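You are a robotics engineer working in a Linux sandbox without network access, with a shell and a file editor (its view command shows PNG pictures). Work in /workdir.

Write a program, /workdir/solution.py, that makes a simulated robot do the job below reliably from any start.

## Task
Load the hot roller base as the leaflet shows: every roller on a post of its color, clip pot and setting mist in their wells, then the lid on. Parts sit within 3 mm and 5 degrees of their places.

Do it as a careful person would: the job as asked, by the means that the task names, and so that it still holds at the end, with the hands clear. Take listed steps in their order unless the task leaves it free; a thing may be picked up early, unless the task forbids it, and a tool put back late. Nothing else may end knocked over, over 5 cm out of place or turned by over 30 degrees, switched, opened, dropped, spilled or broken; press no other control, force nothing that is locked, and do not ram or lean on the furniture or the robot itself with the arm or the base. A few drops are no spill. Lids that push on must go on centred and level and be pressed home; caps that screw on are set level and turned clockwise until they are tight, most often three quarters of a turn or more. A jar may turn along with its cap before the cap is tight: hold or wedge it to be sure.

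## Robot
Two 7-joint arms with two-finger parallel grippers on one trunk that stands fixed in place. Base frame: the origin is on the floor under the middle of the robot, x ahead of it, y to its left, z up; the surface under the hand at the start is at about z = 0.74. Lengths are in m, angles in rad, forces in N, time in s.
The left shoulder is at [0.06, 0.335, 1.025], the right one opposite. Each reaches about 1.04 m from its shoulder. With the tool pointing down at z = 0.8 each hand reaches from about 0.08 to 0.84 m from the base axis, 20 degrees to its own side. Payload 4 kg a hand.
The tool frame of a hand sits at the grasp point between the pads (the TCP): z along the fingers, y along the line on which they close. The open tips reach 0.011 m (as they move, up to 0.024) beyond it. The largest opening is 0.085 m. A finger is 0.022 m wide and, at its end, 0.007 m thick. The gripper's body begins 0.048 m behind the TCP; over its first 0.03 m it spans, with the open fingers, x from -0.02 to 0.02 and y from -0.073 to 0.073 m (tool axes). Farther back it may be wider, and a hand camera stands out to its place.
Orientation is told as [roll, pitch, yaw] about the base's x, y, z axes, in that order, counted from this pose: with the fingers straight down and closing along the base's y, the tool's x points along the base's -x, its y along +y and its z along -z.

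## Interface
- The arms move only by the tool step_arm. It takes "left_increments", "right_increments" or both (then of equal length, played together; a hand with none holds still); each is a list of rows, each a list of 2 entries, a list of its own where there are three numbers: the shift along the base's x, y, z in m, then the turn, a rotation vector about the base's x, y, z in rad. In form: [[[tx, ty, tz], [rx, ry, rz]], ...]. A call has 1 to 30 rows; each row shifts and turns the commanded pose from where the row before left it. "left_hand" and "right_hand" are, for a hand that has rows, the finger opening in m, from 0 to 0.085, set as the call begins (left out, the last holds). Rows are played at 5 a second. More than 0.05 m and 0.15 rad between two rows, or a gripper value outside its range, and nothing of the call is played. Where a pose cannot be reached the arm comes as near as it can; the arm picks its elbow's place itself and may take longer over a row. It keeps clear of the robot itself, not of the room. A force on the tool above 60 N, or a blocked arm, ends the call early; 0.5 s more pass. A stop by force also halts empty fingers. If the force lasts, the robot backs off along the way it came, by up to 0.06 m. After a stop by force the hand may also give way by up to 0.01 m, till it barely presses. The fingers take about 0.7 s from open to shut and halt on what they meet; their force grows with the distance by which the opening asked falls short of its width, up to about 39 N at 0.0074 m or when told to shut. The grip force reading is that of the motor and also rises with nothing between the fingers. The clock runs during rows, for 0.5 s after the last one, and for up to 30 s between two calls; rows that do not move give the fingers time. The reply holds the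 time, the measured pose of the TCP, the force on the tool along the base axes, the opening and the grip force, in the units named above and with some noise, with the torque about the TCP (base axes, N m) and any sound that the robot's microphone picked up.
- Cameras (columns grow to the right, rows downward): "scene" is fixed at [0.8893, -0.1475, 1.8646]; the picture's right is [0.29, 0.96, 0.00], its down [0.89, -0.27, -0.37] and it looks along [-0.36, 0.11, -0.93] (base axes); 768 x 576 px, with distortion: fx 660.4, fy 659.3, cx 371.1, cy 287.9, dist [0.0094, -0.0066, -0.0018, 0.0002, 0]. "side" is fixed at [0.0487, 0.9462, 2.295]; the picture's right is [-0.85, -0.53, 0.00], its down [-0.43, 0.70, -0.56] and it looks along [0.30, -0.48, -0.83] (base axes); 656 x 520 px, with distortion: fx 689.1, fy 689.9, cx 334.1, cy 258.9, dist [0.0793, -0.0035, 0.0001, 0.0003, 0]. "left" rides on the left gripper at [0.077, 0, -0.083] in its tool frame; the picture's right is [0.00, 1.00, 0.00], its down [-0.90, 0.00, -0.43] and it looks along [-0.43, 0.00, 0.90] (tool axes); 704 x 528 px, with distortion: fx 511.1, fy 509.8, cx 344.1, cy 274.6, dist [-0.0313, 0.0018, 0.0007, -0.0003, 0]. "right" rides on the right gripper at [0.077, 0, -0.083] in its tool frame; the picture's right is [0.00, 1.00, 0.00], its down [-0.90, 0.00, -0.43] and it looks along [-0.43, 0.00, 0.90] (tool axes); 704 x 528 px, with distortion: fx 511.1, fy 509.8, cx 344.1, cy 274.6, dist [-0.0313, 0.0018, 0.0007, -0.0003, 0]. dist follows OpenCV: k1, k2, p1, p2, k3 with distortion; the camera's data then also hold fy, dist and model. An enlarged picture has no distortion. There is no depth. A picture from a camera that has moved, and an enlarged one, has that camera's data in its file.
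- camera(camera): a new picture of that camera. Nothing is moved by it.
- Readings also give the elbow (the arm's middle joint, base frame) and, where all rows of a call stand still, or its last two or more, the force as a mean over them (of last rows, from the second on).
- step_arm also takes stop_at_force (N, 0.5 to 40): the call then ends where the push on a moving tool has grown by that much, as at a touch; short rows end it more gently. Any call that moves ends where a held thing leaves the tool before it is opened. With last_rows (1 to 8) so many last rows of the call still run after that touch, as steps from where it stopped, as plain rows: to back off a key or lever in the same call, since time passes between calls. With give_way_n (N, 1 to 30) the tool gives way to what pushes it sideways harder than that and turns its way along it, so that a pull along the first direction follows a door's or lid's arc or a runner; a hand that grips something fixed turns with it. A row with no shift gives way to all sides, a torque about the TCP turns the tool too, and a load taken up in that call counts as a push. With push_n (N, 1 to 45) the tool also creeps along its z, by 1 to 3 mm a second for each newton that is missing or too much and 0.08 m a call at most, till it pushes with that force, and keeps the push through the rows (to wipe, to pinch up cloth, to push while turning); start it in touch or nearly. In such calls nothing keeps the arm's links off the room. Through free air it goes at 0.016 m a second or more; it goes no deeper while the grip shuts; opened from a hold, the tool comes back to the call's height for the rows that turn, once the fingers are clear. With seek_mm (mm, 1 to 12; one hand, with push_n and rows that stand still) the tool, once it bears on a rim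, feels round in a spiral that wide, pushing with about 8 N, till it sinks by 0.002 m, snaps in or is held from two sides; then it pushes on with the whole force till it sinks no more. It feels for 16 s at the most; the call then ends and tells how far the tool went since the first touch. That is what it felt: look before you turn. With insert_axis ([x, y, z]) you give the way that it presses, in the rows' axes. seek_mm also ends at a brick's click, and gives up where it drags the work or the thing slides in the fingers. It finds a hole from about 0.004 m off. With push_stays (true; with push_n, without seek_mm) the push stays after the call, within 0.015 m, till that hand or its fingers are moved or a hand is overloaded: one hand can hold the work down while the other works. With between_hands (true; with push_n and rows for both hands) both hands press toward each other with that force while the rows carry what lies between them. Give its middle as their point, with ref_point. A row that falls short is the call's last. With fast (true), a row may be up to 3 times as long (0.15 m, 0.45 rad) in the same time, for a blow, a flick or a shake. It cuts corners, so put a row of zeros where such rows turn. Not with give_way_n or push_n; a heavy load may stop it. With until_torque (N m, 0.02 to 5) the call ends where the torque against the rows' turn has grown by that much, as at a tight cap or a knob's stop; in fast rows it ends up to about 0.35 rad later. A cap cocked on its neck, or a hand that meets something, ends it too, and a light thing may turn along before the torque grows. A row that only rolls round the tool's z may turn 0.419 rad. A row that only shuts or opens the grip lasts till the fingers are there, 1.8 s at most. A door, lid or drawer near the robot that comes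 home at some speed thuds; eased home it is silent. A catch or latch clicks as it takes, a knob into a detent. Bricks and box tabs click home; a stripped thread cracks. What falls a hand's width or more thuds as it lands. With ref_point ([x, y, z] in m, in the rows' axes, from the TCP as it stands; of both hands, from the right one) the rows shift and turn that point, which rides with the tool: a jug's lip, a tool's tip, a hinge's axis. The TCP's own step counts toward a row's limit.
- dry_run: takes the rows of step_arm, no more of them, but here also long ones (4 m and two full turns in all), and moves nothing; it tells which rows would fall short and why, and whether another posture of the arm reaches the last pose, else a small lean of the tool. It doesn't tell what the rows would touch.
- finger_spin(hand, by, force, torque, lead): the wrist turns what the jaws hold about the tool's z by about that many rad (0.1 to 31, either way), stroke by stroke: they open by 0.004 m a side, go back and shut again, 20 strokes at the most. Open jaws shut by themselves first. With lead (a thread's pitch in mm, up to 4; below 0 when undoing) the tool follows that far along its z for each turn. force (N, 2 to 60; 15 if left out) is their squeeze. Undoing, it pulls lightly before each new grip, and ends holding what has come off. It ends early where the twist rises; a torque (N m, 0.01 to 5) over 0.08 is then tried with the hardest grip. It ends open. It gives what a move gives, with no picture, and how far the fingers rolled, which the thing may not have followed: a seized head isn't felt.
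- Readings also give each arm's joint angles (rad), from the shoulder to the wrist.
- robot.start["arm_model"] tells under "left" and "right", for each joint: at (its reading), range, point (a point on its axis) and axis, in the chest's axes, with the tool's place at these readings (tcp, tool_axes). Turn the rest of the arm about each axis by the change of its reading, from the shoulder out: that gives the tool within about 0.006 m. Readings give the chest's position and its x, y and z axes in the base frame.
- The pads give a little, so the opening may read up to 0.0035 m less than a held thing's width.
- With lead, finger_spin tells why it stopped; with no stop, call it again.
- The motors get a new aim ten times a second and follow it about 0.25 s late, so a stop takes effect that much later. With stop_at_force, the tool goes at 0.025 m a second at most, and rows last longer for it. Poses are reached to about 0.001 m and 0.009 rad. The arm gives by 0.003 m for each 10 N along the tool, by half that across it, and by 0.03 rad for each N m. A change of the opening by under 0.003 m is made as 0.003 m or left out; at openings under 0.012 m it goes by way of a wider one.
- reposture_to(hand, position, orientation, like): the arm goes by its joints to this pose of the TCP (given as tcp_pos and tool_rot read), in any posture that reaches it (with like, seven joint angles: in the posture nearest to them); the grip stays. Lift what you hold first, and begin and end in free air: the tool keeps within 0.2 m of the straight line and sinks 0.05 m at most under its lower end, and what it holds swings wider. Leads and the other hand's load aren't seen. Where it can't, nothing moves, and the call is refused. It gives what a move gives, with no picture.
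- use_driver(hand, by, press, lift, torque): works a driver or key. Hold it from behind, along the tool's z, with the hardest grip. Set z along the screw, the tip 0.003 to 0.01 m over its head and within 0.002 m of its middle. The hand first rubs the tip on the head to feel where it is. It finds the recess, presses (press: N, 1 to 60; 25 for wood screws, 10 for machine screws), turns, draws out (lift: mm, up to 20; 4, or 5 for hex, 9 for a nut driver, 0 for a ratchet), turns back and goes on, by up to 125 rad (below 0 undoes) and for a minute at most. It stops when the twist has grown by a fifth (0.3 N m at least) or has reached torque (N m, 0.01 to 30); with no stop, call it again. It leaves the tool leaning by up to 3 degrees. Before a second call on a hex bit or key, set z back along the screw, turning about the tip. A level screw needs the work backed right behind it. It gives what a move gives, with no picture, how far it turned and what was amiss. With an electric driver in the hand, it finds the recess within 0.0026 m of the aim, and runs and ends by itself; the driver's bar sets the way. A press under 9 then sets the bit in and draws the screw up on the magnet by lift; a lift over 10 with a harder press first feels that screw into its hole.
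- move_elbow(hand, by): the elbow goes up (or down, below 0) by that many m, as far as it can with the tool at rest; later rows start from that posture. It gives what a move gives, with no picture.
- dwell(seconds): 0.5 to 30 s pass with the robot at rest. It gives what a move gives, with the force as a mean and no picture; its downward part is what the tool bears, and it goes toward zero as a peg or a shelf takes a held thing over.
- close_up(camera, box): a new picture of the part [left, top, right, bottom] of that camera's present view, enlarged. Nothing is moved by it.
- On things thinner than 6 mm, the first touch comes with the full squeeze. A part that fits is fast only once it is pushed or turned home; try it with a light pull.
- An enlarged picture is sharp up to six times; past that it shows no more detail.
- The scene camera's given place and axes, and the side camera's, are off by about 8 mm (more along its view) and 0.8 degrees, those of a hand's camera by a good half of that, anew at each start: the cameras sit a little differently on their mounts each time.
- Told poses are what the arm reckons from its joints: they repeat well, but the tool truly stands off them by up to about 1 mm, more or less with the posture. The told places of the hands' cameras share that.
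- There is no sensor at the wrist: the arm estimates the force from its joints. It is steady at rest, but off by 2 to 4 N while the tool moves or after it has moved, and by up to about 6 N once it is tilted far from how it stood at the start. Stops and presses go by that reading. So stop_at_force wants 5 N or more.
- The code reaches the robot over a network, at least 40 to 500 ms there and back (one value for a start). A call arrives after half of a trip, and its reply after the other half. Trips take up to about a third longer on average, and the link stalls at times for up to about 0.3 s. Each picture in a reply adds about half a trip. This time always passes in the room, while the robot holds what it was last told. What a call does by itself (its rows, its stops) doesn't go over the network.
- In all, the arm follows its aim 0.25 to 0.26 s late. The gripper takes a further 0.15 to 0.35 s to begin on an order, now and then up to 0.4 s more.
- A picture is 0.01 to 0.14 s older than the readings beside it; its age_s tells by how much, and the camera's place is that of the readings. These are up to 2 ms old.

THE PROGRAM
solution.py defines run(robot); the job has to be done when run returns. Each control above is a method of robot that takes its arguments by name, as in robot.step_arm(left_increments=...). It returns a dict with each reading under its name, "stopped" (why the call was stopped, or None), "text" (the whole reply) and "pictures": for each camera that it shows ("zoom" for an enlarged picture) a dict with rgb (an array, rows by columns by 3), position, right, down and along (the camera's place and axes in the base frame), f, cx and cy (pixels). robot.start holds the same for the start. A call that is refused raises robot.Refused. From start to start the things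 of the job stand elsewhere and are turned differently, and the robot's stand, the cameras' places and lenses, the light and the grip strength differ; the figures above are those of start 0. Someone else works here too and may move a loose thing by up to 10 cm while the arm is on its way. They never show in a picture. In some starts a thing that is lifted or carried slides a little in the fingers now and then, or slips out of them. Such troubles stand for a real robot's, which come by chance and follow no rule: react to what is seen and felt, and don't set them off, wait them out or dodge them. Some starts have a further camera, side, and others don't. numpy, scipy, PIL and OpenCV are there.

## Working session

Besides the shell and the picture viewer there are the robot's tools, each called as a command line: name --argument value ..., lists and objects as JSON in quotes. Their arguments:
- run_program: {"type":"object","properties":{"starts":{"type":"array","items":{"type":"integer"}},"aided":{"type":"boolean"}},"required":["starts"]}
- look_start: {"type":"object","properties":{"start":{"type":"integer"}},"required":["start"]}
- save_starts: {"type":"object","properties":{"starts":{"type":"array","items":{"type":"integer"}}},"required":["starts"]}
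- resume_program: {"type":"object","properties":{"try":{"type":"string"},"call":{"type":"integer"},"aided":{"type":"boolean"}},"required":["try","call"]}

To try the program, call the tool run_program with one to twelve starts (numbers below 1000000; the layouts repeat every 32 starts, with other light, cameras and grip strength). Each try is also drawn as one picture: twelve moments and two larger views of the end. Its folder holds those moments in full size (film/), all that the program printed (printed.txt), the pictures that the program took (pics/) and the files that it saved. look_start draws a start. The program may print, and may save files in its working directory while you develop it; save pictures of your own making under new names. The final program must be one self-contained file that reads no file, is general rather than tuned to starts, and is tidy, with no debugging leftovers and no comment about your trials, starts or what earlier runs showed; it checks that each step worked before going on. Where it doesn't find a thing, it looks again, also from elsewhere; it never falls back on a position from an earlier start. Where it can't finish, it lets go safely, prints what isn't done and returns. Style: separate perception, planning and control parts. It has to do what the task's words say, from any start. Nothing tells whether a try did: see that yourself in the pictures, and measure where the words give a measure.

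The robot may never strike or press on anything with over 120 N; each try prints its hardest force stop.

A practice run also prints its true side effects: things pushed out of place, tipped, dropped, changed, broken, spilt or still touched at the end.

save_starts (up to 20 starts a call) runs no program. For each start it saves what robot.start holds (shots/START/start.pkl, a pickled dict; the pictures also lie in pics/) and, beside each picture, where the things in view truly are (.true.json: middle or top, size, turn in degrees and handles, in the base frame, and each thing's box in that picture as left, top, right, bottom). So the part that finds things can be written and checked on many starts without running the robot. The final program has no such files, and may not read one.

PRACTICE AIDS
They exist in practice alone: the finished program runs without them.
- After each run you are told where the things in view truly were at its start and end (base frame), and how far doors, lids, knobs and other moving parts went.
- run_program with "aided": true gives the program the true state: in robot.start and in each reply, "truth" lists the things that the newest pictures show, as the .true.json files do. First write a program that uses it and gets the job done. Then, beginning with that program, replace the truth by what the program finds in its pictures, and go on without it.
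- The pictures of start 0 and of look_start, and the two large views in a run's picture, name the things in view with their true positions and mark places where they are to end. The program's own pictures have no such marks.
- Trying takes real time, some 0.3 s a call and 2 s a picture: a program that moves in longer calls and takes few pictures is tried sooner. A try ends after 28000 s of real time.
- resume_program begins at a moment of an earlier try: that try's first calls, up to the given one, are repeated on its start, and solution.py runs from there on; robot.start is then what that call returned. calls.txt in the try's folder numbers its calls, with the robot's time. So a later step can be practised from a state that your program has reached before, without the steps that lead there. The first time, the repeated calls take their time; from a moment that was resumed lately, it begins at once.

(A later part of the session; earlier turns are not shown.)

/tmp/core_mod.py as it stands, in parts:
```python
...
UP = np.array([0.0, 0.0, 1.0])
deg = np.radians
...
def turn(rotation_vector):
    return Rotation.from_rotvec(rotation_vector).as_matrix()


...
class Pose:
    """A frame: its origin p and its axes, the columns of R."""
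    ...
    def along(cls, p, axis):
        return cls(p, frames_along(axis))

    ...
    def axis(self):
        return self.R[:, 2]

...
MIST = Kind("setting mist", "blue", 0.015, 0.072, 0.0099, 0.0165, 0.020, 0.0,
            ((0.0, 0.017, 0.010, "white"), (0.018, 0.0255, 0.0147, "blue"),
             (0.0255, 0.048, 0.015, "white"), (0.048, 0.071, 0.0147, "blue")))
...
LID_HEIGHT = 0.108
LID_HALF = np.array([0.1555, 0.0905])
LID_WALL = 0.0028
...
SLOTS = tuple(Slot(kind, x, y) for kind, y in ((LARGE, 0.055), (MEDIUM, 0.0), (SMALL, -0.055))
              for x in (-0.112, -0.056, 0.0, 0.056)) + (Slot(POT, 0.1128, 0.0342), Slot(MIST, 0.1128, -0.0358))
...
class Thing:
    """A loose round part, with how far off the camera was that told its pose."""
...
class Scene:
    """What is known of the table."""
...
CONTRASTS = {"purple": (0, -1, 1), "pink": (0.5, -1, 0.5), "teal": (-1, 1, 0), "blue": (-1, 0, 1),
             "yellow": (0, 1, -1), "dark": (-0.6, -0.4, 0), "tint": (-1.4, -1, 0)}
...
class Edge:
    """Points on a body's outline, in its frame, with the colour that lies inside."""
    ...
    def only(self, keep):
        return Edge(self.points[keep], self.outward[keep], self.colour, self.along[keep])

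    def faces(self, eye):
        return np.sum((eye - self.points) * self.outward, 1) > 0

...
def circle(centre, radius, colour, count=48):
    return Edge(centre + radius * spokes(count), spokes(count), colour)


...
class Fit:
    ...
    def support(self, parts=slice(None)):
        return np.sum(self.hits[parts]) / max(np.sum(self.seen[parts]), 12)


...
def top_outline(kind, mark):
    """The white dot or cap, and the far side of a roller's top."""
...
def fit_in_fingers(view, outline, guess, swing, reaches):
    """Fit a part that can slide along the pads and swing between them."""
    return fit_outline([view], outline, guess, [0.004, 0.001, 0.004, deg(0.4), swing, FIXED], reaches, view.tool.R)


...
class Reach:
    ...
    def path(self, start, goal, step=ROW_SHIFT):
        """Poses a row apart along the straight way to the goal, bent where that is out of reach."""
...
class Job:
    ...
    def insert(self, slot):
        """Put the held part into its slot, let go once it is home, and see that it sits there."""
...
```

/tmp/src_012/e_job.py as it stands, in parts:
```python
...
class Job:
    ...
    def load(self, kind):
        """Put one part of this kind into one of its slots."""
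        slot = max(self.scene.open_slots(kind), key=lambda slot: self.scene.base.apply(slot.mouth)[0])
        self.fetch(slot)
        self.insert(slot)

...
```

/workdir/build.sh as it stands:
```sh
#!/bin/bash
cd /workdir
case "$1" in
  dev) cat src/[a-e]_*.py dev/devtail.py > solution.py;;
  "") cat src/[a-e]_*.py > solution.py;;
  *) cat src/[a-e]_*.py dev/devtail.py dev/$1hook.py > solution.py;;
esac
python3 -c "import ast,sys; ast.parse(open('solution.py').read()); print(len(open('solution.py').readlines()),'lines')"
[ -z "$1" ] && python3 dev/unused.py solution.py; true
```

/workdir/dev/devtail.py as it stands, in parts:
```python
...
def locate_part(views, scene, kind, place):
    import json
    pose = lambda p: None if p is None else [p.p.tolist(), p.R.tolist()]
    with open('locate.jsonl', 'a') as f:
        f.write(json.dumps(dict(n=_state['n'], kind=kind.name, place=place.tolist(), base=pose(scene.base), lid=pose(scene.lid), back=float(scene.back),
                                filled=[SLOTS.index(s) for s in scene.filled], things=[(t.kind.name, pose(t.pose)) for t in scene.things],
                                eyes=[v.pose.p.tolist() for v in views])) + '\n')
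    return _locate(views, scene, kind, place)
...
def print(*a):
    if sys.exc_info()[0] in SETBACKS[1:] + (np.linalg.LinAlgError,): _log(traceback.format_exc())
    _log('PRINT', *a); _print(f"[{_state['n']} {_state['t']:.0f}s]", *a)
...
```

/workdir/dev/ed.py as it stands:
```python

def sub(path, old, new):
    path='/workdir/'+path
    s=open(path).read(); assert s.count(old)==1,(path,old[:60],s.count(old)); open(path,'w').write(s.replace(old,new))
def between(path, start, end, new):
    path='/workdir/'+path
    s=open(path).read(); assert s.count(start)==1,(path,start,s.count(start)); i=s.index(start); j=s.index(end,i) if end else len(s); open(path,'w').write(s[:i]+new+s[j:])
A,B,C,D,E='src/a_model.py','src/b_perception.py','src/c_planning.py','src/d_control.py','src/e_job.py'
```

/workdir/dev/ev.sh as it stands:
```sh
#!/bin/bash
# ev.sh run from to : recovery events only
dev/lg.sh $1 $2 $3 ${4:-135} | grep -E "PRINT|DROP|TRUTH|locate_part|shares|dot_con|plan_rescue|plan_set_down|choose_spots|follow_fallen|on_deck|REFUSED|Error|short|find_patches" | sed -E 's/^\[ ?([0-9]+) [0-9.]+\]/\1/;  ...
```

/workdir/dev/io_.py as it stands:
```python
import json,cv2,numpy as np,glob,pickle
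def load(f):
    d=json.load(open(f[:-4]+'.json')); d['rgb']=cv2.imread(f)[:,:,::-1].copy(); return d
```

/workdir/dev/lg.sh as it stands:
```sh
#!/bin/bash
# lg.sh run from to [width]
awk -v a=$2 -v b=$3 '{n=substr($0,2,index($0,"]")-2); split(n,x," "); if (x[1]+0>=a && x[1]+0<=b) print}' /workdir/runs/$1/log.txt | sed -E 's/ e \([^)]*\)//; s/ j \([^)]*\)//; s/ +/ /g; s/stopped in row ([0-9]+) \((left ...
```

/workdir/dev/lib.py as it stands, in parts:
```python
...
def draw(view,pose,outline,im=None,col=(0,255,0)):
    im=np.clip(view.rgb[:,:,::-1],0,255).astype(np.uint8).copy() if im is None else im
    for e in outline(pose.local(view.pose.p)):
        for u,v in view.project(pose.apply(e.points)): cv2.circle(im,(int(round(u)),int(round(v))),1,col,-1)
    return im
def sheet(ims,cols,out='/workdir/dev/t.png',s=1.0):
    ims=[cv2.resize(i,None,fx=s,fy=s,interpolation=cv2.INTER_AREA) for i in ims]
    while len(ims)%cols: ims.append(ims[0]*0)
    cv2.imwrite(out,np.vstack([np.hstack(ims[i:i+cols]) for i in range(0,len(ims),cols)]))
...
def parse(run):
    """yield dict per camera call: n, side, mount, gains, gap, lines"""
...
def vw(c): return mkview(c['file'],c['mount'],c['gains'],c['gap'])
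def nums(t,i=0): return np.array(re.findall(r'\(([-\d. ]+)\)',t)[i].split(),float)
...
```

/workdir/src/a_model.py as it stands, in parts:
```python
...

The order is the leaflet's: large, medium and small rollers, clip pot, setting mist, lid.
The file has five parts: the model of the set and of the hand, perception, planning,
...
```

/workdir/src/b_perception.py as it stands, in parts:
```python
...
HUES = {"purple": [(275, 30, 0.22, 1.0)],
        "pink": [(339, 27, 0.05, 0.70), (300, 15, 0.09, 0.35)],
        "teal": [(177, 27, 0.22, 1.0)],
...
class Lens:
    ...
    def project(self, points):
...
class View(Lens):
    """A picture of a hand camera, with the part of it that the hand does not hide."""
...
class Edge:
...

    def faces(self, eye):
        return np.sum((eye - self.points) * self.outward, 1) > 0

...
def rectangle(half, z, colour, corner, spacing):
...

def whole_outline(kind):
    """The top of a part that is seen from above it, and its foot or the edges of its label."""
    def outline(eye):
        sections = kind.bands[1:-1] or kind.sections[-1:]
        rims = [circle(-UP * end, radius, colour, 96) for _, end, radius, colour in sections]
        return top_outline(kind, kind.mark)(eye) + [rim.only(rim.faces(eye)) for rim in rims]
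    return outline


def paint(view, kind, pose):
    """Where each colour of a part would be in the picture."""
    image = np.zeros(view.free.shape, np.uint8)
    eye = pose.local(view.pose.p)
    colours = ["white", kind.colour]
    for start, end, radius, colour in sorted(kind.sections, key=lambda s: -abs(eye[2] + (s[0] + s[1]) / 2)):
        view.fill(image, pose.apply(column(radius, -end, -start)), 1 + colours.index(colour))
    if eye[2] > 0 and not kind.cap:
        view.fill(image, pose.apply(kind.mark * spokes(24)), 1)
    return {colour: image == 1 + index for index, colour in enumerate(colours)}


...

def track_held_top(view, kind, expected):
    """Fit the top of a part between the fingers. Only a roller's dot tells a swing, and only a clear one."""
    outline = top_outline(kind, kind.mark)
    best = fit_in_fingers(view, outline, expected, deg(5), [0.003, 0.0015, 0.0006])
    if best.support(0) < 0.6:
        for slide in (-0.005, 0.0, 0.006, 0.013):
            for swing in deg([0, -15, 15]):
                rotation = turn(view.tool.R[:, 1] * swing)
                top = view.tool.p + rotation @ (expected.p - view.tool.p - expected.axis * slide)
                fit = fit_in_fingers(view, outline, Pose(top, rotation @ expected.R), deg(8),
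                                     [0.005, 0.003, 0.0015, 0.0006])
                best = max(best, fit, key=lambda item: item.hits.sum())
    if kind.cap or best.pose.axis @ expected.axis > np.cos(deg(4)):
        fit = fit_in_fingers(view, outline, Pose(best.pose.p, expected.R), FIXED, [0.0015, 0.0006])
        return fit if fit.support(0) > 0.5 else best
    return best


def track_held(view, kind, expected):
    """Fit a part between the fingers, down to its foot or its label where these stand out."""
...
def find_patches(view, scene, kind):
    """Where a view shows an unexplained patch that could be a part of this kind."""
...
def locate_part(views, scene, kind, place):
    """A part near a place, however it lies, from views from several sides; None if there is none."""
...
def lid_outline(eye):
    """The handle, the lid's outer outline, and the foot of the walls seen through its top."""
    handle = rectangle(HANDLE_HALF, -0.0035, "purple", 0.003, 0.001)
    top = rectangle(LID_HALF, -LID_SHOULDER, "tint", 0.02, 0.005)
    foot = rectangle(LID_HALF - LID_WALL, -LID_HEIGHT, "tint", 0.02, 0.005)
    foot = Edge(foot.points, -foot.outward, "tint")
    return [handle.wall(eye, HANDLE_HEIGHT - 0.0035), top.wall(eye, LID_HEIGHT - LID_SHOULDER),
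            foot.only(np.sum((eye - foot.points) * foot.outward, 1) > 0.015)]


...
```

```bash
cd /workdir && export OMP_NUM_THREADS=1 OPENBLAS_NUM_THREADS=1; python3 dev/w2.py new 0.6 -0.14 2; python3 dev/w2.py new 0.6 0.14 2; python3 dev/w2.py old 1 -0.14 2; python3 - <<'EOF'
import pickle
a=dict(pickle.load(open('/tmp/w2_new_0.6_0.0.pkl','rb')))
for t in ('new_0.6_-0.14','new_0.6_0.14','old_1.0_0.0'):
    b=dict(pickle.load(open(f'/tmp/w2_{t}.pkl','rb'))); print(t)
    for r in a:
        d={k:(a[r][k],int(b[r][k])) for k in set(a[r])|set(b[r]) if a[r][k]!=b[r][k] and k not in('clutter','held_hits')}
        if d: print('  ',r,d)
EOF
```

```text
['new', '0.6', '-0.14', '2'] {'clip': 92, 'clutter': 12913, 'clutter_near': 3, 'held': 525, 'held_hits': 28736, 'large': 158, 'medium': 208, 'other': 16, 'setting': 90, 'small': 289}
['new', '0.6', '0.14', '2'] {'clip': 92, 'clutter': 15687, 'clutter_near': 2, 'held': 525, 'held_hits': 28749, 'large': 159, 'medium': 178, 'other': 14, 'setting': 90, 'small': 290}
['old', '1', '-0.14', '2'] {'clip': 85, 'clutter': 13017, 'clutter_near': 60, 'held': 525, 'held_bad': np.int64(15), 'held_hits': 27998, 'large': 143, 'medium': 114, 'other': 15, 'setting': 86, 'small': 269}
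new_0.6_-0.14
   012_start11 {'medium': (12, 10)}
   012_start14 {'medium': (7, 6)}
   012_start2 {'large': (5, 4), 'clip': (2, 3)}
   017_start66 {'medium': (3, 4)}
   017_start69 {'other': (1, 2)}
   017_start77 {'medium': (14, 15)}
   018_start105 {'clip': (5, 4)}
   018_start111 {'medium': (15, 8), 'clutter_near': (2, 3), 'other': (0, 1)}
   018_start97 {'medium': (8, 7)}
   018_start99 {'medium': (4, 5)}
   015_start32 {'medium': (7, 8)}
new_0.6_0.14
   012_start11 {'medium': (12, 14)}
   012_start14 {'medium': (7, 5)}
   012_start15 {'medium': (4, 3)}
   012_start2 {'medium': (5, 4), 'clip': (2, 3)}
   012_start6 {'clip': (3, 2)}
   012_start8 {'medium': (6, 2)}
   017_start68 {'medium': (4, 3)}
   017_start69 {'medium': (8, 1)}
   017_start72 {'medium': (5, 3)}
   017_start77 {'medium': (14, 8)}
   017_start78 {'medium': (6, 4)}
   018_start101 {'medium': (6, 5)}
   018_start102 {'medium': (6, 5)}
   018_start106 {'medium': (4, 3)}
   018_start107 {'medium': (11, 5)}
   018_start111 {'medium': (15, 14), 'small': (13, 14)}
   018_start97 {'medium': (8, 6)}
   015_start35 {'medium': (9, 8)}
old_1.0_0.0
   012_start11 {'medium': (12, 11)}
   017_start69 {'other': (1, 2)}
   017_start78 {'medium': (6, 7)}
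   018_start105 {'medium': (7, 6), 'clip': (5, 4)}
   018_start111 {'medium': (15, 8)}
   018_start99 {'medium': (4, 5)}
```

```bash
cd /workdir && cat > /tmp/e3.py <<'EOF'
import sys; sys.path.insert(0,'dev')
from ed import *
sub(B, '(300, 15, 0.09, 0.35)', '(294, 20, 0.09, 0.33)')
EOF
python3 /tmp/e3.py; cat > dev/w3.py <<'EOF'
# replay of logged locate_part cases and false patches: python3 w3.py old|new alpha
import sys; sys.path.insert(0,'/workdir/dev')
from lib import *
from multiprocessing import Pool
import importlib, collections
M=importlib.import_module('old_mod' if sys.argv[1]=='old' else 'core_mod'); AL=float(sys.argv[2]); cv2.setNumThreads(1)
K={k.name:k for k in M.KINDS}
def one(run):
    C=parse(run); out=[]; f=f'/workdir/runs/{run}/locate.jsonl'
    if not os.path.exists(f): return out
    P=lambda p: None if p is None else M.Pose(*p)
    for l in open(f):
        j=json.loads(l)
        if j['kind'] not in ('medium roller','clip pot'): continue
        ns=[n for n in C if n<=j['n']][-len(j['eyes']):]
        vs=[M.View(load(C[n]['file']),C[n]['mount'],np.float32(C[n]['gains']**AL),C[n]['gap']) for n in ns]
        sc=M.Scene(P(j['base']),P(j['lid']),{M.SLOTS[i] for i in j['filled']},[M.Thing(K[k],P(p)) for k,p in j['things']],back=j['back'])
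        t=M.locate_part(vs,sc,K[j['kind']],np.array(j['place']))
        pat=[len(M.find_patches(v,sc,K[j['kind']])) for v in vs]
        out.append((run,j['n'],j['kind'][:4],None if t is None else (t.middle*1000).round().tolist()+t.pose.axis.round(1).tolist(),pat))
    return out
if __name__=='__main__':
    runs=[os.path.basename(r) for r in sorted(glob.glob('/workdir/runs/01[578]_*')) if 'start111' not in r]
    with Pool(2) as p: R=sum(p.map(one,runs,1),[])
    pickle.dump(R,open(f'/tmp/w3_{sys.argv[1]}.pkl','wb'))
EOF
export OMP_NUM_THREADS=1 OPENBLAS_NUM_THREADS=1; python3 dev/w3.py old 1; python3 dev/w3.py new 0.6; python3 - <<'EOF'
import pickle,numpy as np
A,B=(pickle.load(open(f'/tmp/w3_{t}.pkl','rb')) for t in ('old','new'))
same=0
for a,b in zip(A,B):
    if (a[3] is None)==(b[3] is None) and (a[3] is None or np.abs(np.subtract(a[3],b[3])[:3]).max()<=2 and np.abs(np.subtract(a[3],b[3])[3:]).max()<0.25) and a[4]==b[4]: same+=1
    else: print(a,b[3:])
print(same,len(A))
EOF
python3 dev/w2.py new 0.6 0 2; python3 dev/w2.py new 0.6 -0.14 2
```

```text
0 0
['new', '0.6', '0', '2'] {'clip': 92, 'clutter': 14128, 'clutter_near': 2, 'held': 525, 'held_hits': 28787, 'large': 159, 'medium': 215, 'other': 14, 'setting': 90, 'small': 289}
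['new', '0.6', '-0.14', '2'] {'clip': 92, 'clutter': 12913, 'clutter_near': 3, 'held': 525, 'held_hits': 28732, 'large': 158, 'medium': 210, 'other': 16, 'setting': 90, 'small': 289}
```

```bash
cd /workdir && dev/lg.sh 018_start99 345 432 150 | sed -E 's/setting mist/mist/; s/track_held_top/tht/' | grep -vE "camera|note_things" | head -130
```

```text
[345 464.8] l 3 (732.7 450.7 846.3) f (-1.0 3.4 0.0) gap 0.0435 
[347 467.8] l 11 F (734.6 451.2 792.9) f (-1.8 0.7 1.6) gap 0.0435 
[348 467.8] tht mist (733.9 451.4 816.2) yaw 0.22 ax (0.1 -0.5) hits 47/50 first 47/50 d (1.4 0.2 -1.7)
[349 470.1] l 5 (734.7 450.9 793.5) f (-1.8 0.6 2.0) gap 0.03 
[350 472.1] l 7 (734.3 450.6 920.1) f (-2.0 0.8 -0.5) gap 0.03 
[351 472.1] TRUTH mist [0.734, 0.45, 0.906] yaw -173.0 tilt 0
[351 472.1] tht mist (732.8 451.1 940.4) yaw -0.03 ax (-0.1 0.1) hits 43/52 first 43/52 d (-1.4 0.1 1.5)
[351 472.1] track_held mist (732.8 451.1 940.4) yaw -0.03 ax (-0.1 0.1) hits 43/52 first 43/52 d (-1.4 0.1 1.5)
[352 475.8] l 14 (544.4 54.1 920.8) f (-0.1 0.3 -0.1) gap 0.03 
[353 475.8] TRUTH mist [0.544, 0.055, 0.907] yaw 94.0 tilt 0
[353 475.8] follow_base True (584.8 121.3 786.1) -89.79
[353 475.8] tht mist (544.0 56.0 944.3) yaw -93.18 ax (0.0 0.4) hits 45/51 first 45/51 d (2.1 -0.1 -2.6)
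[353 475.8] has_slid True
[354 477.5] l 4 (464.3 120.4 921.8) f (0.1 -0.2 0.0) gap 0.03 
[355 477.5] TRUTH mist [0.464, 0.121, 0.908] yaw 94.0 tilt 0
[355 477.5] tht mist (464.4 122.5 944.1) yaw -93.53 ax (0.3 0.1) hits 51/51 first 51/51 d (0.9 -0.2 -1.1)
[355 477.5] track_held mist (464.5 121.4 945.2) yaw -93.57 ax (0.7 -3.5) hits 105/115 first 52/52 d (2.4 -0.1 -1.7)
[356 479.1] l 4 (545.1 55.1 919.6) f (-0.5 -0.5 0.4) gap 0.03 
[357 479.1] TRUTH mist [0.545, 0.055, 0.906] yaw 94.0 tilt 4
[357 479.1] follow_base True (584.7 121.5 786.1) -89.78
[357 479.1] tht mist (544.5 57.5 943.9) yaw -93.16 ax (-0.1 0.2) hits 51/51 first 51/51 d (0.9 -0.1 -0.9)
[357 479.1] has_slid False
[358 480.5] l 3 (549.5 5.6 918.7) f (-0.8 -1.2 -0.1) gap 0.03 
[359 482.1] l 5 (550.6 6.1 841.7) f (-1.3 0.0 3.6) gap 0.03 
[360 483.2] l 2 (549.1 6.0 842.4) f (-2.0 -0.7 1.2) gap 0.03 
[361 484.2] l 2 (550.0 5.9 842.4) f (-0.7 -0.1 2.1) gap 0.03 
[362 485.6] l 5 F (550.4 6.7 834.3) f (-0.5 0.5 2.2) gap 0.0296 STOP4
[363 485.6] TRUTH mist [0.55, 0.006, 0.821] yaw 94.0 tilt 4
[363 485.6] tht mist (549.9 9.0 858.7) yaw -93.69 ax (-0.1 -0.1) hits 48/50 first 48/50 d (0.4 -0.1 -1.0)
[364 487.2] l 4 F (550.4 5.6 834.2) f (-2.1 -0.6 1.1) gap 0.0296 STOP4
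[365 487.2] tht mist (549.9 8.8 858.6) yaw -93.90 ax (0.1 0.6) hits 49/49 first 49/49 d (-0.3 -0.1 -0.2)
[366 488.7] l 4 (550.2 6.4 918.5) f (-1.2 -1.7 2.2) gap 0.0296 
[367 490.1] l 4 (464.4 60.1 917.1) f (-1.8 -1.0 2.0) gap 0.0296 
[368 490.1] TRUTH mist [0.465, 0.06, 0.904] yaw 93.0 tilt 5
[368 490.1] tht mist (464.5 63.2 940.6) yaw -93.92 ax (0.1 0.4) hits 49/49 first 49/49 d (-0.4 0.1 0.5)
[368 490.1] track_held mist (464.5 63.2 940.6) yaw -93.92 ax (0.1 0.4) hits 49/49 first 49/49 d (-0.4 0.1 0.5)
[369 491.6] l 3 (544.2 55.3 918.5) f (-0.8 -0.9 1.4) gap 0.0296 
[370 491.6] follow_base True (584.9 121.3 786.1) -89.79
[370 491.6] tht mist (543.8 58.4 943.0) yaw -93.93 ax (-0.0 -0.1) hits 49/49 first 49/49 d (0.3 -0.1 -0.4)
[370 491.6] has_slid False
[371 493.0] l 3 (550.1 4.6 918.4) f (0.1 -1.4 1.3) gap 0.0296 
[372 494.6] l 5 (550.2 5.6 841.1) f (-2.0 -2.6 1.1) gap 0.0296 
[373 495.6] l 2 (550.0 4.4 841.7) f (-0.5 -0.8 1.3) gap 0.0296 
[374 496.6] l 2 (549.8 5.3 840.3) f (-0.6 0.1 0.5) gap 0.0296 
[375 498.1] l 5 F (550.5 6.2 834.3) f (0.4 -0.1 1.2) gap 0.0296 STOP4
[376 498.1] tht mist (549.7 9.2 858.9) yaw -93.64 ax (-0.0 0.4) hits 48/48 first 48/48 d (0.6 -0.0 -0.9)
[377 499.6] l 4 F (550.5 5.8 834.4) f (-0.5 -0.1 2.6) gap 0.0296 STOP4
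[378 499.6] tht mist (549.6 8.8 859.0) yaw -93.76 ax (-0.2 0.2) hits 48/48 first 48/48 d (0.0 -0.0 -0.1)
[379 501.1] l 4 (550.3 5.7 917.1) f (-0.8 -0.2 1.3) gap 0.0296 
[380 502.9] l 6 (464.2 179.7 917.9) f (-2.4 -2.3 1.3) gap 0.0296 
[381 502.9] TRUTH mist [0.464, 0.18, 0.904] yaw 93.0 tilt 5
[381 502.9] tht mist (463.3 183.4 941.5) yaw -93.64 ax (-0.2 -0.0) hits 49/49 first 49/49 d (-0.6 0.1 0.8)
[381 502.9] track_held mist (463.3 183.4 941.5) yaw -93.64 ax (-0.2 -0.0) hits 49/49 first 49/49 d (-0.6 0.1 0.8)
[382 504.9] l 5 (548.9 54.8 918.7) f (-2.4 -1.7 2.3) gap 0.0296 
[383 504.9] TRUTH mist [0.549, 0.055, 0.905] yaw 88.0 tilt 6
[383 504.9] follow_base True (584.6 121.1 786.1) -89.78
[383 504.9] tht mist (548.3 58.1 942.7) yaw -98.76 ax (-0.2 0.3) hits 47/49 first 47/49 d (0.1 0.1 -0.2)
[383 504.9] has_slid False
[384 506.3] l 3 (548.2 4.8 918.2) f (-1.1 -0.6 1.7) gap 0.0296 
[385 507.9] l 5 (547.4 4.7 840.7) f (-0.8 2.0 2.0) gap 0.0296 
[386 508.9] l 2 (547.7 4.7 841.8) f (-0.4 1.2 1.7) gap 0.0296 
[387 509.9] l 2 (547.5 5.0 841.6) f (-1.3 -0.8 0.1) gap 0.0296 
[388 511.2] l 5 F (548.0 4.8 834.3) f (-0.1 -1.7 2.7) gap 0.0296 STOP4
[389 511.2] tht mist (548.0 7.7 858.6) yaw -99.01 ax (0.2 -0.3) hits 47/48 first 47/48 d (0.4 -0.0 -0.6)
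[390 512.8] l 4 F (548.1 5.0 833.8) f (-2.8 -0.9 0.8) gap 0.0296 STOP4
[391 512.8] TRUTH mist [0.548, 0.005, 0.821] yaw 88.0 tilt 7
[391 512.8] tht mist (548.1 9.1 857.8) yaw -98.77 ax (0.3 0.5) hits 46/47 first 46/47 d (-0.9 -0.2 -0.0)
[392 514.4] l 4 (547.3 5.0 918.5) f (-1.6 -1.2 0.1) gap 0.0296 
[393 515.8] l 4 (465.5 60.3 918.4) f (-0.2 0.2 1.6) gap 0.0296 
[394 515.8] tht mist (465.3 64.8 941.0) yaw -98.70 ax (0.3 0.5) hits 45/47 first 45/47 d (-1.0 0.1 1.2)
[394 515.8] track_held mist (465.2 65.3 940.7) yaw -98.57 ax (-0.1 2.3) hits 103/110 first 46/47 d (-1.6 0.2 1.2)
[395 517.3] l 3 (544.2 53.4 919.9) f (-2.7 -1.6 -0.2) gap 0.0296 
[396 517.3] follow_base True (584.9 121.5 786.1) -89.79
[396 517.3] tht mist (544.2 57.4 944.1) yaw -93.90 ax (-0.0 0.3) hits 45/45 first 45/45 d (1.3 -0.2 -1.4)
[396 517.3] has_slid False
[397 518.8] l 3 (551.2 3.2 919.7) f (-1.2 0.1 0.9) gap 0.0296 
[398 520.4] l 5 (551.2 3.2 842.0) f (-1.1 0.7 0.6) gap 0.0296 
[399 521.4] l 2 (551.3 3.2 843.5) f (-1.4 -0.1 0.3) gap 0.0296 
[400 522.3] l 2 (551.2 2.7 842.4) f (-1.7 0.2 1.7) gap 0.0296 
[401 523.8] l 5 F (552.0 2.9 835.3) f (-1.9 0.5 2.1) gap 0.0296 STOP4
[402 523.8] TRUTH mist [0.552, 0.003, 0.822] yaw 93.0 tilt 5
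[402 523.8] tht mist (551.6 7.0 858.5) yaw -93.72 ax (-0.0 0.4) hits 45/46 first 45/46 d (0.8 -0.1 -0.9)
[403 525.3] l 4 F (551.9 2.3 834.7) f (-3.5 -0.5 3.5) gap 0.0296 STOP4
[404 525.3] tht mist (551.2 5.9 859.0) yaw -93.62 ax (-0.3 -0.1) hits 46/46 first 46/46 d (0.6 0.2 -0.4)
[405 526.9] l 4 (551.2 3.0 918.4) f (0.4 -0.1 -0.1) gap 0.0296 
[406 528.6] l 6 (464.4 179.4 917.8) f (-2.7 0.3 3.6) gap 0.0296 
[407 528.6] tht mist (464.1 182.7 941.1) yaw -93.46 ax (0.0 -0.2) hits 46/47 first 46/47 d (-0.4 0.0 0.5)
[407 528.6] track_held mist (464.1 182.7 941.1) yaw -93.46 ax (0.0 -0.2) hits 46/47 first 46/47 d (-0.4 0.0 0.5)
[407 528.6] PRINT the mist: it does not go in; trying again
[408 532.3] l 14 (736.9 451.5 919.2) f (-3.0 2.0 -0.8) gap 0.0296 
[409 534.1] l 6 (736.9 452.3 812.2) f (-2.0 0.7 0.5) gap 0.0296 
[410 536.1] l 6 F (737.5 451.4 793.2) f (-0.7 2.1 0.1) gap 0.0296 STOP6
[411 537.1] l 2 (737.9 451.5 794.0) f (-0.7 1.2 0.2) gap 0.0296 
[412 538.9] l 4 (737.9 451.5 794.0) f (-0.7 1.2 0.5) gap 0.0384 
[413 540.3] l 4 (737.4 451.7 900.6) f (-1.3 -0.7 1.6) gap 0.0384 
[414 541.7] l 4 (737.1 451.8 1000.0) f (-0.2 -0.3 0.2) gap 0.0384 
[415 545.3] reposture_to left (554.0 43.5 1020.8) 
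[416 546.3] l 2 (552.3 44.4 1021.1) f (0.2 3.5 1.7) gap 0.0851 
[417 546.3] TRUTH mist [0.738, 0.451, 0.78] yaw -174.0 tilt 0
[418 551.1] reposture_to left (621.6 106.7 1034.7) 
[419 552.1] l 2 (621.6 106.5 1035.5) f (-2.5 0.0 0.0) gap 0.0851 
[421 556.9] reposture_to left (616.5 199.2 1021.8) 
[422 557.9] l 2 (617.5 198.2 1020.2) f (-0.5 -0.5 1.9) gap 0.0851 
[423 557.9] follow_base True (585.8 120.9 786.1) -89.88
[423 557.9] follow_base True (585.6 121.1 786.1) -89.84
[423 557.9] follow_base True (585.4 121.7 786.1) -89.82
[423 557.9] slot_is_filled 12 None
[423 557.9] choose slot 13 left mist (733.9 451.4 816.2) angles (10 25 0) clear 7.4
[424 565.6] reposture_to left (734.1 451.3 1000.4) 
[425 567.0] l 4 (733.6 451.1 899.5) f (-2.2 0.3 0.6) gap 0.0435 
[426 568.0] l 2 (732.9 451.0 875.7) f (-2.4 2.0 -1.7) gap 0.0435 
[428 569.5] l 3 (737.8 451.5 845.8) f (-3.1 0.6 1.1) gap 0.0435 
[430 572.5] l 11 F (737.4 451.6 793.6) f (0.1 1.6 -0.1) gap 0.0435 
[431 572.5] tht mist (737.6 452.6 814.7) yaw 0.01 ax (0.0 -0.0) hits 50/61 first 50/61 d (0.5 -0.1 -0.5)
[432 575.0] l 5 (737.4 451.6 793.8) f (0.2 1.6 -0.1) gap 0.0296 
```

```bash
cd /workdir && ls runs/018_start99 runs/015_start41; cat > /tmp/q.py <<'EOF'
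import sys; sys.path.insert(0,'/workdir/dev')
from lib import *
C=parse('018_start99'); ims=[]
for n in (351,355,368,394):
    c=C[n]; v=vw(c); l=[x for x in c['lines'] if x.startswith('track_held setting')][0]
    ax=nums(l,1)/57.3; p=Pose.along(nums(l)/1000,np.r_[ax,np.sqrt(1-ax@ax)])
    raw=np.clip(v.rgb[:,:,::-1],0,255).astype(np.uint8).copy()
    im=draw(v,p,whole_outline(MIST))
    u=v.project(p.p).astype(int); s=np.s_[max(u[1]-150,0):u[1]+80,u[0]-100:u[0]+100]
    ims+=[raw[s],im[s]]; print(n,l)
h=min(i.shape[0] for i in ims); sheet([i[:h] for i in ims[0::2]+ims[1::2]],4,s=1.6)
EOF
python3 /tmp/q.py
```

```text
runs/015_start41:
calls.txt
film
film.png
log.txt
pics
printed.txt
solution.py
state.json

runs/018_start99:
calls.txt
film
film.png
log.txt
pics
printed.txt
solution.py
state.json
351 track_held setting mist (732.8 451.1 940.4) yaw -0.03 ax (-0.1 0.1) hits 43/52 first 43/52 d (-1.4 0.1 1.5)
355 track_held setting mist (464.5 121.4 945.2) yaw -93.57 ax (0.7 -3.5) hits 105/115 first 52/52 d (2.4 -0.1 -1.7)
368 track_held setting mist (464.5 63.2 940.6) yaw -93.92 ax (0.1 0.4) hits 49/49 first 49/49 d (-0.4 0.1 0.5)
394 track_held setting mist (465.2 65.3 940.7) yaw -98.57 ax (-0.1 2.3) hits 103/110 first 46/47 d (-1.6 0.2 1.2)
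```

View /workdir/dev/t.png

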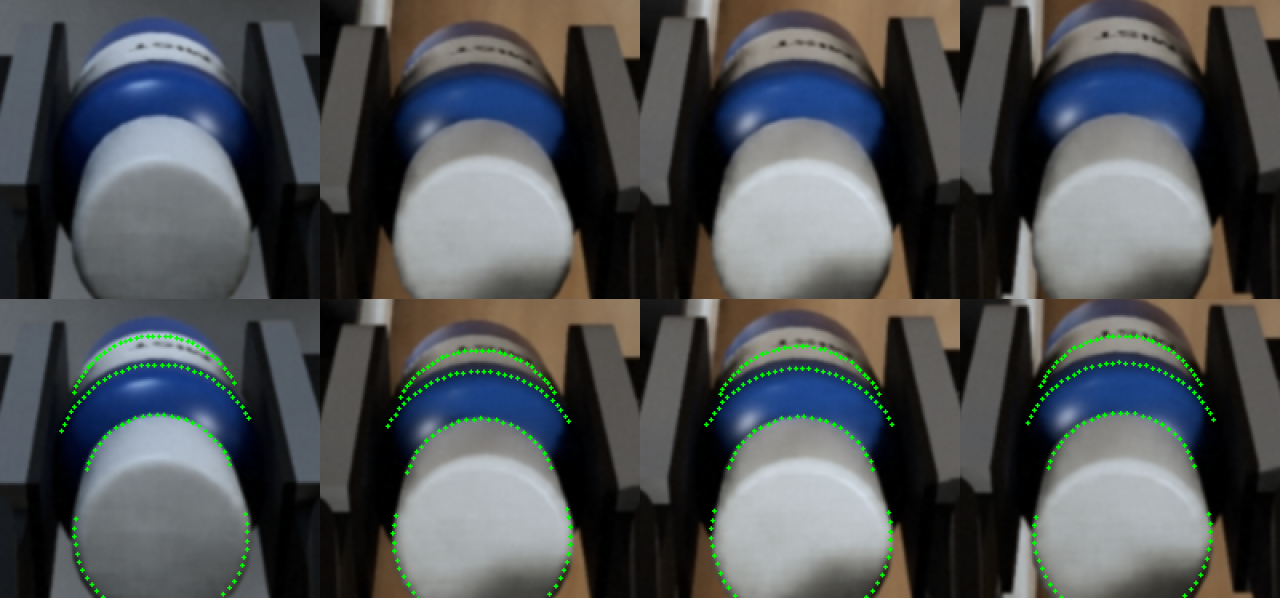

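```bash
cd /workdir && cat > dev/m2.py <<'EOF'
import sys; sys.path.insert(0,'/workdir/dev')
from lib import *
import core_mod as M
from multiprocessing import Pool
cv2.setNumThreads(1)
M.CONTRASTS['label']=(-1,0,1)
_hc=M.has_colour
M.has_colour=lambda rgb,c: np.ones(rgb.shape[:-1],bool) if c=='label' else _hc(rgb,c)
def rev(e): return Edge(e.points,-e.outward,e.colour)
def variant(v):
    def outline(eye):
        k=MIST
        a=circle(-UP*0.0255,0.015,'white',96); b=circle(-UP*0.048,0.015,'label',96); a2=circle(-UP*0.0255,0.0147,'blue',96); b2=circle(-UP*0.048,0.015,'white',96)
        f=lambda r:r.only(r.faces(eye))
        return top_outline(k,k.mark)(eye)+{'old':[f(a2),f(b2)],'new':[rev(f(a)),rev(f(b))],'mix':[rev(f(a)),f(b2)]}[v]
    return outline
def one(run):
    C=parse(run); out=[]; log=open(f'/workdir/runs/{run}/log.txt').read()
    tr=[(int(m[1]),int(m[2])) for m in re.finditer(r'\[\s*(\d+) [ \d.]+\]\s+TRUTH setting mist .* tilt (\d+)',log)]
    if not tr: return out
    for n,c in C.items():
        ls=[x for x in c['lines'] if x.startswith('track_held_top setting')]
        if not ls or nums(ls[0])[2]<900: continue
        v=vw(c); p=Pose(nums(ls[0])/1000); t=[b for a,b in tr if a<=n][-1:] or [0]; row=[]
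        for name in ('old','new','mix'):
            fits=[fit_in_fingers(v,variant(name),Pose(p.p,turn(v.tool.R[:,1]*s)@p.R),deg(3),[0.003,0.0015,0.0006]) for s in deg([0,-5,5,-11,11])]
            b=max(fits,key=lambda f:f.hits.sum()); w=Rotation.from_matrix(b.pose.R).as_rotvec()@v.tool.R[:,1]
            row+= [np.degrees(w),b.support(slice(1,None))]
        out.append((run,n,t[0],*row))
    return out
if __name__=='__main__':
    runs=[os.path.basename(r) for r in sorted(glob.glob('/workdir/runs/01[2578]_*'))]
    with Pool(2) as p: R=sum(p.map(one,runs,1),[])
    A=np.array([r[2:] for r in R],float); z=A[:,0]==0
    for i,name in enumerate(('old','new','mix')):
        w,s=A[:,1+2*i],A[:,2+2*i]; ok=z&(s>0.6)
        print(name,'upright',z.sum(),'supported',ok.sum(),'swing pct',np.percentile(w[ok],[0,5,50,95,100]).round(1),'>1.5:',np.sum(abs(w[ok])>1.5))
    for r in R:
        if r[2] or max(abs(r[3]),abs(r[5]))>1.8: print(r[0],r[1],'true',r[2],np.round(r[3:],1))
EOF
export OMP_NUM_THREADS=1 OPENBLAS_NUM_THREADS=1; python3 dev/m2.py
```

```text
old upright 66 supported 66 swing pct [-3.6  0.4  0.8  1.4  1.4] >1.5: 3
new upright 66 supported 64 swing pct [-0.1  0.2  0.6  1.   1.2] >1.5: 0
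mix upright 66 supported 66 swing pct [0.3 0.4 0.7 1.1 1.2] >1.5: 0
012_start10 343 true 1 [ 0.1  1.  -0.1  0.8  0.1  0.9]
012_start2 338 true 1 [0.7 0.8 0.5 0.7 0.5 0.9]
015_start41 961 true 0 [1.1 0.6 2.4 0.4 0.5 0.6]
017_start68 343 true 1 [0.7 0.9 0.5 0.8 0.6 1. ]
018_start105 361 true 2 [-0.1  0.8 -0.   0.8 -0.1  0.8]
018_start105 363 true 2 [-0.1  0.7 -0.8  0.5 -0.4  0.8]
018_start105 365 true 2 [-0.3  0.8 -0.2  0.8 -0.3  0.8]
018_start106 342 true 1 [0.8 1.  0.5 0.9 0.7 1. ]
018_start99 353 true 0 [-3.3  0.9  1.2  0.9  1.2  0.8]
018_start99 355 true 0 [-3.6  0.8  0.7  0.6  0.8  0.7]
018_start99 357 true 4 [4.6 0.9 4.8 0.9 4.6 0.9]
018_start99 368 true 5 [1.2 0.9 6.4 0.7 6.2 0.7]
018_start99 370 true 5 [5.9 0.9 5.9 0.9 5.9 0.8]
018_start99 381 true 5 [0.8 0.9 6.3 0.6 6.1 0.8]
018_start99 383 true 6 [1.2 0.9 6.5 0.8 6.5 0.8]
018_start99 394 true 7 [2.4 0.9 7.8 0.6 7.8 0.7]
018_start99 396 true 7 [0.1 0.9 5.8 0.8 5.8 0.8]
018_start99 407 true 5 [-0.5  0.9  5.1  0.7  4.8  0.7]
018_start99 438 true 0 [-3.6  0.8  0.5  0.6  0.6  0.8]
018_start99 440 true 4 [4.6 0.8 4.6 0.8 4.5 0.9]
```

```bash
cd /workdir && cat > /tmp/e4.py <<'EOF'
import sys; sys.path.insert(0,'dev')
from ed import *
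between(B, 'def whole_outline(kind):', 'def paint(', '''def whole_outline(kind):
    """The top of a part that is seen from above it, and its foot or both edges of its white label."""
    start, end, radius, colour = (kind.bands[1:-1] or kind.sections)[-1]
    upper, lower = (circle(-UP * depth, radius, colour, 96) for depth in (start, end))

    def outline(eye):
        edges = top_outline(kind, kind.mark)(eye) + [lower.only(lower.faces(eye))]
        return edges + ([upper.only(upper.faces(eye)).inside_out()] if colour == "white" else [])
    return outline


''')
sub(B, '''    def faces(self, eye):''', '''    def inside_out(self):
        return Edge(self.points, -self.outward, self.colour)

    def faces(self, eye):''')
sub(B, '''    foot = rectangle(LID_HALF - LID_WALL, -LID_HEIGHT, "tint", 0.02, 0.005)
    foot = Edge(foot.points, -foot.outward, "tint")
''', '''    foot = rectangle(LID_HALF - LID_WALL, -LID_HEIGHT, "tint", 0.02, 0.005).inside_out()
''')
sub('dev/devtail.py', "open('locate.jsonl', 'a')", "open('locate.txt', 'a')")
EOF
python3 /tmp/e4.py && ./build.sh && cat > /tmp/q.py <<'EOF'
import sys; sys.path.insert(0,'/workdir/dev')
from lib import *
C=parse('018_start99')
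for n in (351,355,368,381,394,407,438):
    c=C[n]; v=vw(c); l=[x for x in c['lines'] if x.startswith('track_held_top setting')][0]
    f=track_held(v,MIST,Pose(nums(l)/1000)); print(n,np.degrees(f.pose.lean).round(1),f.hits,f.seen)
EOF
python3 /tmp/q.py; dev/lg.sh 018_start102 378 424 150 | grep -vE "camera|^\[[ 0-9.]+\] (l|r) [0-9]+ " | head -40;  dev/ev.sh 018_start103 330 481
```

```text
2359 lines
351 0.2 [49] [52.]
355 0.3 [51] [51.]
368 6.3 [47 25 23] [48. 37. 28.]
381 6.1 [47 26 23] [47. 37. 28.]
394 7.9 [44 24 23] [45. 38. 29.]
407 4.9 [45 27 23] [45. 37. 28.]
438 0.4 [56] [58.]
[378 560.9] track_lid (644.7 -356.7 846.9) yaw 3.59 ax (-0.0 0.0) hits 436/436 first 112/112
[378 560.9] find_lid (644.7 -356.7 846.9) yaw 3.59 ax (-0.0 0.0) hits 436/436 first 112/112
[378 560.9] lid_is_home False (-300.2 -31.0 -35.6) yaw -72.07 lean 0.00
[380 563.0] track_lid (643.9 -356.5 847.2) yaw 3.54 ax (-0.0 0.0) hits 274/279 first 112/112
[386 572.3] PRINT the lid: it slipped out of the fingers; trying again
[389 576.0] TRUTH roller set lid [0.651, -0.356, 0.794] yaw 4.0 tilt 0
[389 576.0] track_lid (651.7 -356.5 846.9) yaw 4.25 ax (-0.0 0.0) hits 434/436 first 112/112
[389 576.0] find_lid (651.7 -356.5 846.9) yaw 4.25 ax (-0.0 0.0) hits 434/436 first 112/112
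[389 576.0] lid_is_home False (-298.3 -37.7 -35.6) yaw -71.41 lean 0.00
[391 578.1] track_lid (650.9 -356.2 847.0) yaw 4.21 ax (-0.0 0.0) hits 273/278 first 111/112
[399 590.5] TRUTH roller set lid [0.689, -0.056, 0.926] yaw 75.0 tilt 0
[399 590.5] follow_base True (689.6 -57.7 786.5) 76.18
[400 590.5] track_held_lid (688.3 -56.9 979.9) yaw 75.61 ax (-0.2 0.1) hits 145/162 first 32/34 [32 42 71] [34. 55. 73.] d (0.4 0.9 1.2) sp (0.04 0.06
[400 590.5] follow_base True (689.5 -57.7 786.5) 76.17
[405 597.0] TRUTH roller set lid [0.69, -0.057, 0.874] yaw 76.0 tilt 0
[405 597.0] track_held_lid (689.9 -56.9 927.8) yaw 76.13 ax (-0.1 0.3) hits 149/161 first 29/33 [29 50 70] [33. 55. 73.] d (-0.1 0.0 0.0) sp (0.04 0.0
[405 597.0] follow_base True (689.4 -57.7 786.5) 76.11
[415 618.5] reposture_to right (563.6 34.4 1031.4) 
[417 620.1] TRUTH roller set lid [0.689, -0.058, 0.828] yaw 76.0 tilt 0
[418 626.7] reposture_to right (660.8 -70.7 1085.1) 
[421 634.3] reposture_to right (672.7 -211.9 1031.8) 
[423 635.3] track_lid (689.6 -57.9 882.7) yaw 76.06 ax (-0.3 0.6) hits 615/1155 first 336/336
[423 635.3] lid_is_home True (-0.2 -0.2 0.2) yaw -0.05 lean 0.66
[424 642.0] reposture_to right (459.7 -599.8 1000.9) 
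[424 642.0] PRINT The base is loaded and the lid is on.
338 PRINT the setting mist: it slipped out of the fingers; trying again
342 T setting mist [0.665, 0.154, 0.755] yaw 31.0 tilt 90
342 find_patches blue (657 177 756)
353 shares (0.84 0.00)
353 locate_part setting mist near (657 177 756) -> mid (665.5 156.0 755.9) ax (0.24 -0.97 -0.00)
359 choose_spots 20 of 1429
359 plan_set_down None
359 plan_set_down (476.9 171.9 764.4) angles (-60 -0 0) clear 20.0 ax (-0.87 -0.50 -0.00)
359 plan_rescue (665.5 156.0 760.5) angles (14 -0 0) w 72 clear 10.4 stand -91
362 shares (0.77 0.00)
362 follow_fallen (-1.5 0.0 0.0)
366 plan_set_down (480.0 170.1 773.3) angles (-60 -0 0) clear 20.0 ax (-0.87 -0.50 0.01)
375 T setting mist [0.48, 0.168, 0.755] yaw 119.0 tilt 90
375 find_patches blue (503 181 756)
386 shares (0.81 0.00)
386 locate_part setting mist near (503 181 756) -> mid (480.5 169.3 756.1) ax (-0.87 -0.49 0.00)
392 choose_spots 20 of 1206
392 plan_set_down (552.5 332.2 783.2) angles (108 -25 0) clear 17.0 ax (-0.00 0.00 1.00)
392 plan_rescue (478.5 168.2 766.4) angles (29 65 0) w 30 clear 11.7 stand -25
396 shares (0.84 0.00)
396 follow_fallen (0.0 0.0 0.0)
400 plan_set_down (552.2 332.2 783.1) angles (108 -25 0) clear 17.0 ax (-0.00 0.00 1.00)
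401 REFUSED reposture_to it found no way there; nothing moved
401 REFUSED reposture_to it found no way there; nothing moved
412 T setting mist [0.556, 0.323, 0.78] yaw -82.0 tilt 0
422 T setting mist [0.556, 0.322, 0.907] yaw -82.0 tilt 0
424 T setting mist [0.377, 0.031, 0.907] yaw -120.0 tilt 0
430 T setting mist [0.416, 0.0, 0.81] yaw -119.0 tilt 0
456 T set lid [0.533, -0.022, 0.925] yaw 5.0 tilt 0
462 T set lid [0.532, -0.024, 0.872] yaw 5.0 tilt 0
474 T set lid [0.532, -0.025, 0.828] yaw 5.0 tilt 0
481 PRINT The base is loaded and the lid is on.
```

save_starts --starts '[128,129,130,131,132,133,134,135,136,137,138,139,140,141,142,143,160,161,162,163]'

```text
shots/128: start.pkl, pics/000_scene.true.json, pics/000_right.true.json, pics/000_left.true.json, pics/000_side.true.json
shots/129: start.pkl, pics/000_scene.true.json, pics/000_right.true.json, pics/000_left.true.json, pics/000_side.true.json
shots/130: start.pkl, pics/000_scene.true.json, pics/000_right.true.json, pics/000_left.true.json, pics/000_side.true.json
shots/131: start.pkl, pics/000_scene.true.json, pics/000_right.true.json, pics/000_left.true.json, pics/000_side.true.json
shots/132: start.pkl, pics/000_scene.true.json, pics/000_right.true.json, pics/000_left.true.json, pics/000_side.true.json
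shots/133: start.pkl, pics/000_scene.true.json, pics/000_right.true.json, pics/000_left.true.json, pics/000_side.true.json
shots/134: start.pkl, pics/000_scene.true.json, pics/000_right.true.json, pics/000_left.true.json, pics/000_side.true.json
shots/135: start.pkl, pics/000_scene.true.json, pics/000_right.true.json, pics/000_left.true.json, pics/000_side.true.json
shots/136: start.pkl, pics/000_scene.true.json, pics/000_right.true.json, pics/000_left.true.json, pics/000_side.true.json
shots/137: start.pkl, pics/000_scene.true.json, pics/000_right.true.json, pics/000_left.true.json, pics/000_side.true.json
shots/138: start.pkl, pics/000_scene.true.json, pics/000_right.true.json, pics/000_left.true.json, pics/000_side.true.json
shots/139: start.pkl, pics/000_scene.true.json, pics/000_right.true.json, pics/000_left.true.json, pics/000_side.true.json
shots/140: start.pkl, pics/000_scene.true.json, pics/000_right.true.json, pics/000_left.true.json, pics/000_side.true.json
shots/141: start.pkl, pics/000_scene.true.json, pics/000_right.true.json, pics/000_left.true.json, pics/000_side.true.json
shots/142: start.pkl, pics/000_scene.true.json, pics/000_right.true.json, pics/000_left.true.json, pics/000_side.true.json
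shots/143: start.pkl, pics/000_scene.true.json, pics/000_right.true.json, pics/000_left.true.json, pics/000_side.true.json
shots/160: start.pkl, pics/000_scene.true.json, pics/000_right.true.json, pics/000_left.true.json, pics/000_side.true.json
shots/161: start.pkl, pics/000_scene.true.json, pics/000_right.true.json, pics/000_left.true.json, pics/000_side.true.json
shots/162: start.pkl, pics/000_scene.true.json, pics/000_right.true.json, pics/000_left.true.json, pics/000_side.true.json
shots/163: start.pkl, pics/000_scene.true.json, pics/000_right.true.json, pics/000_left.true.json, pics/000_side.true.json
```

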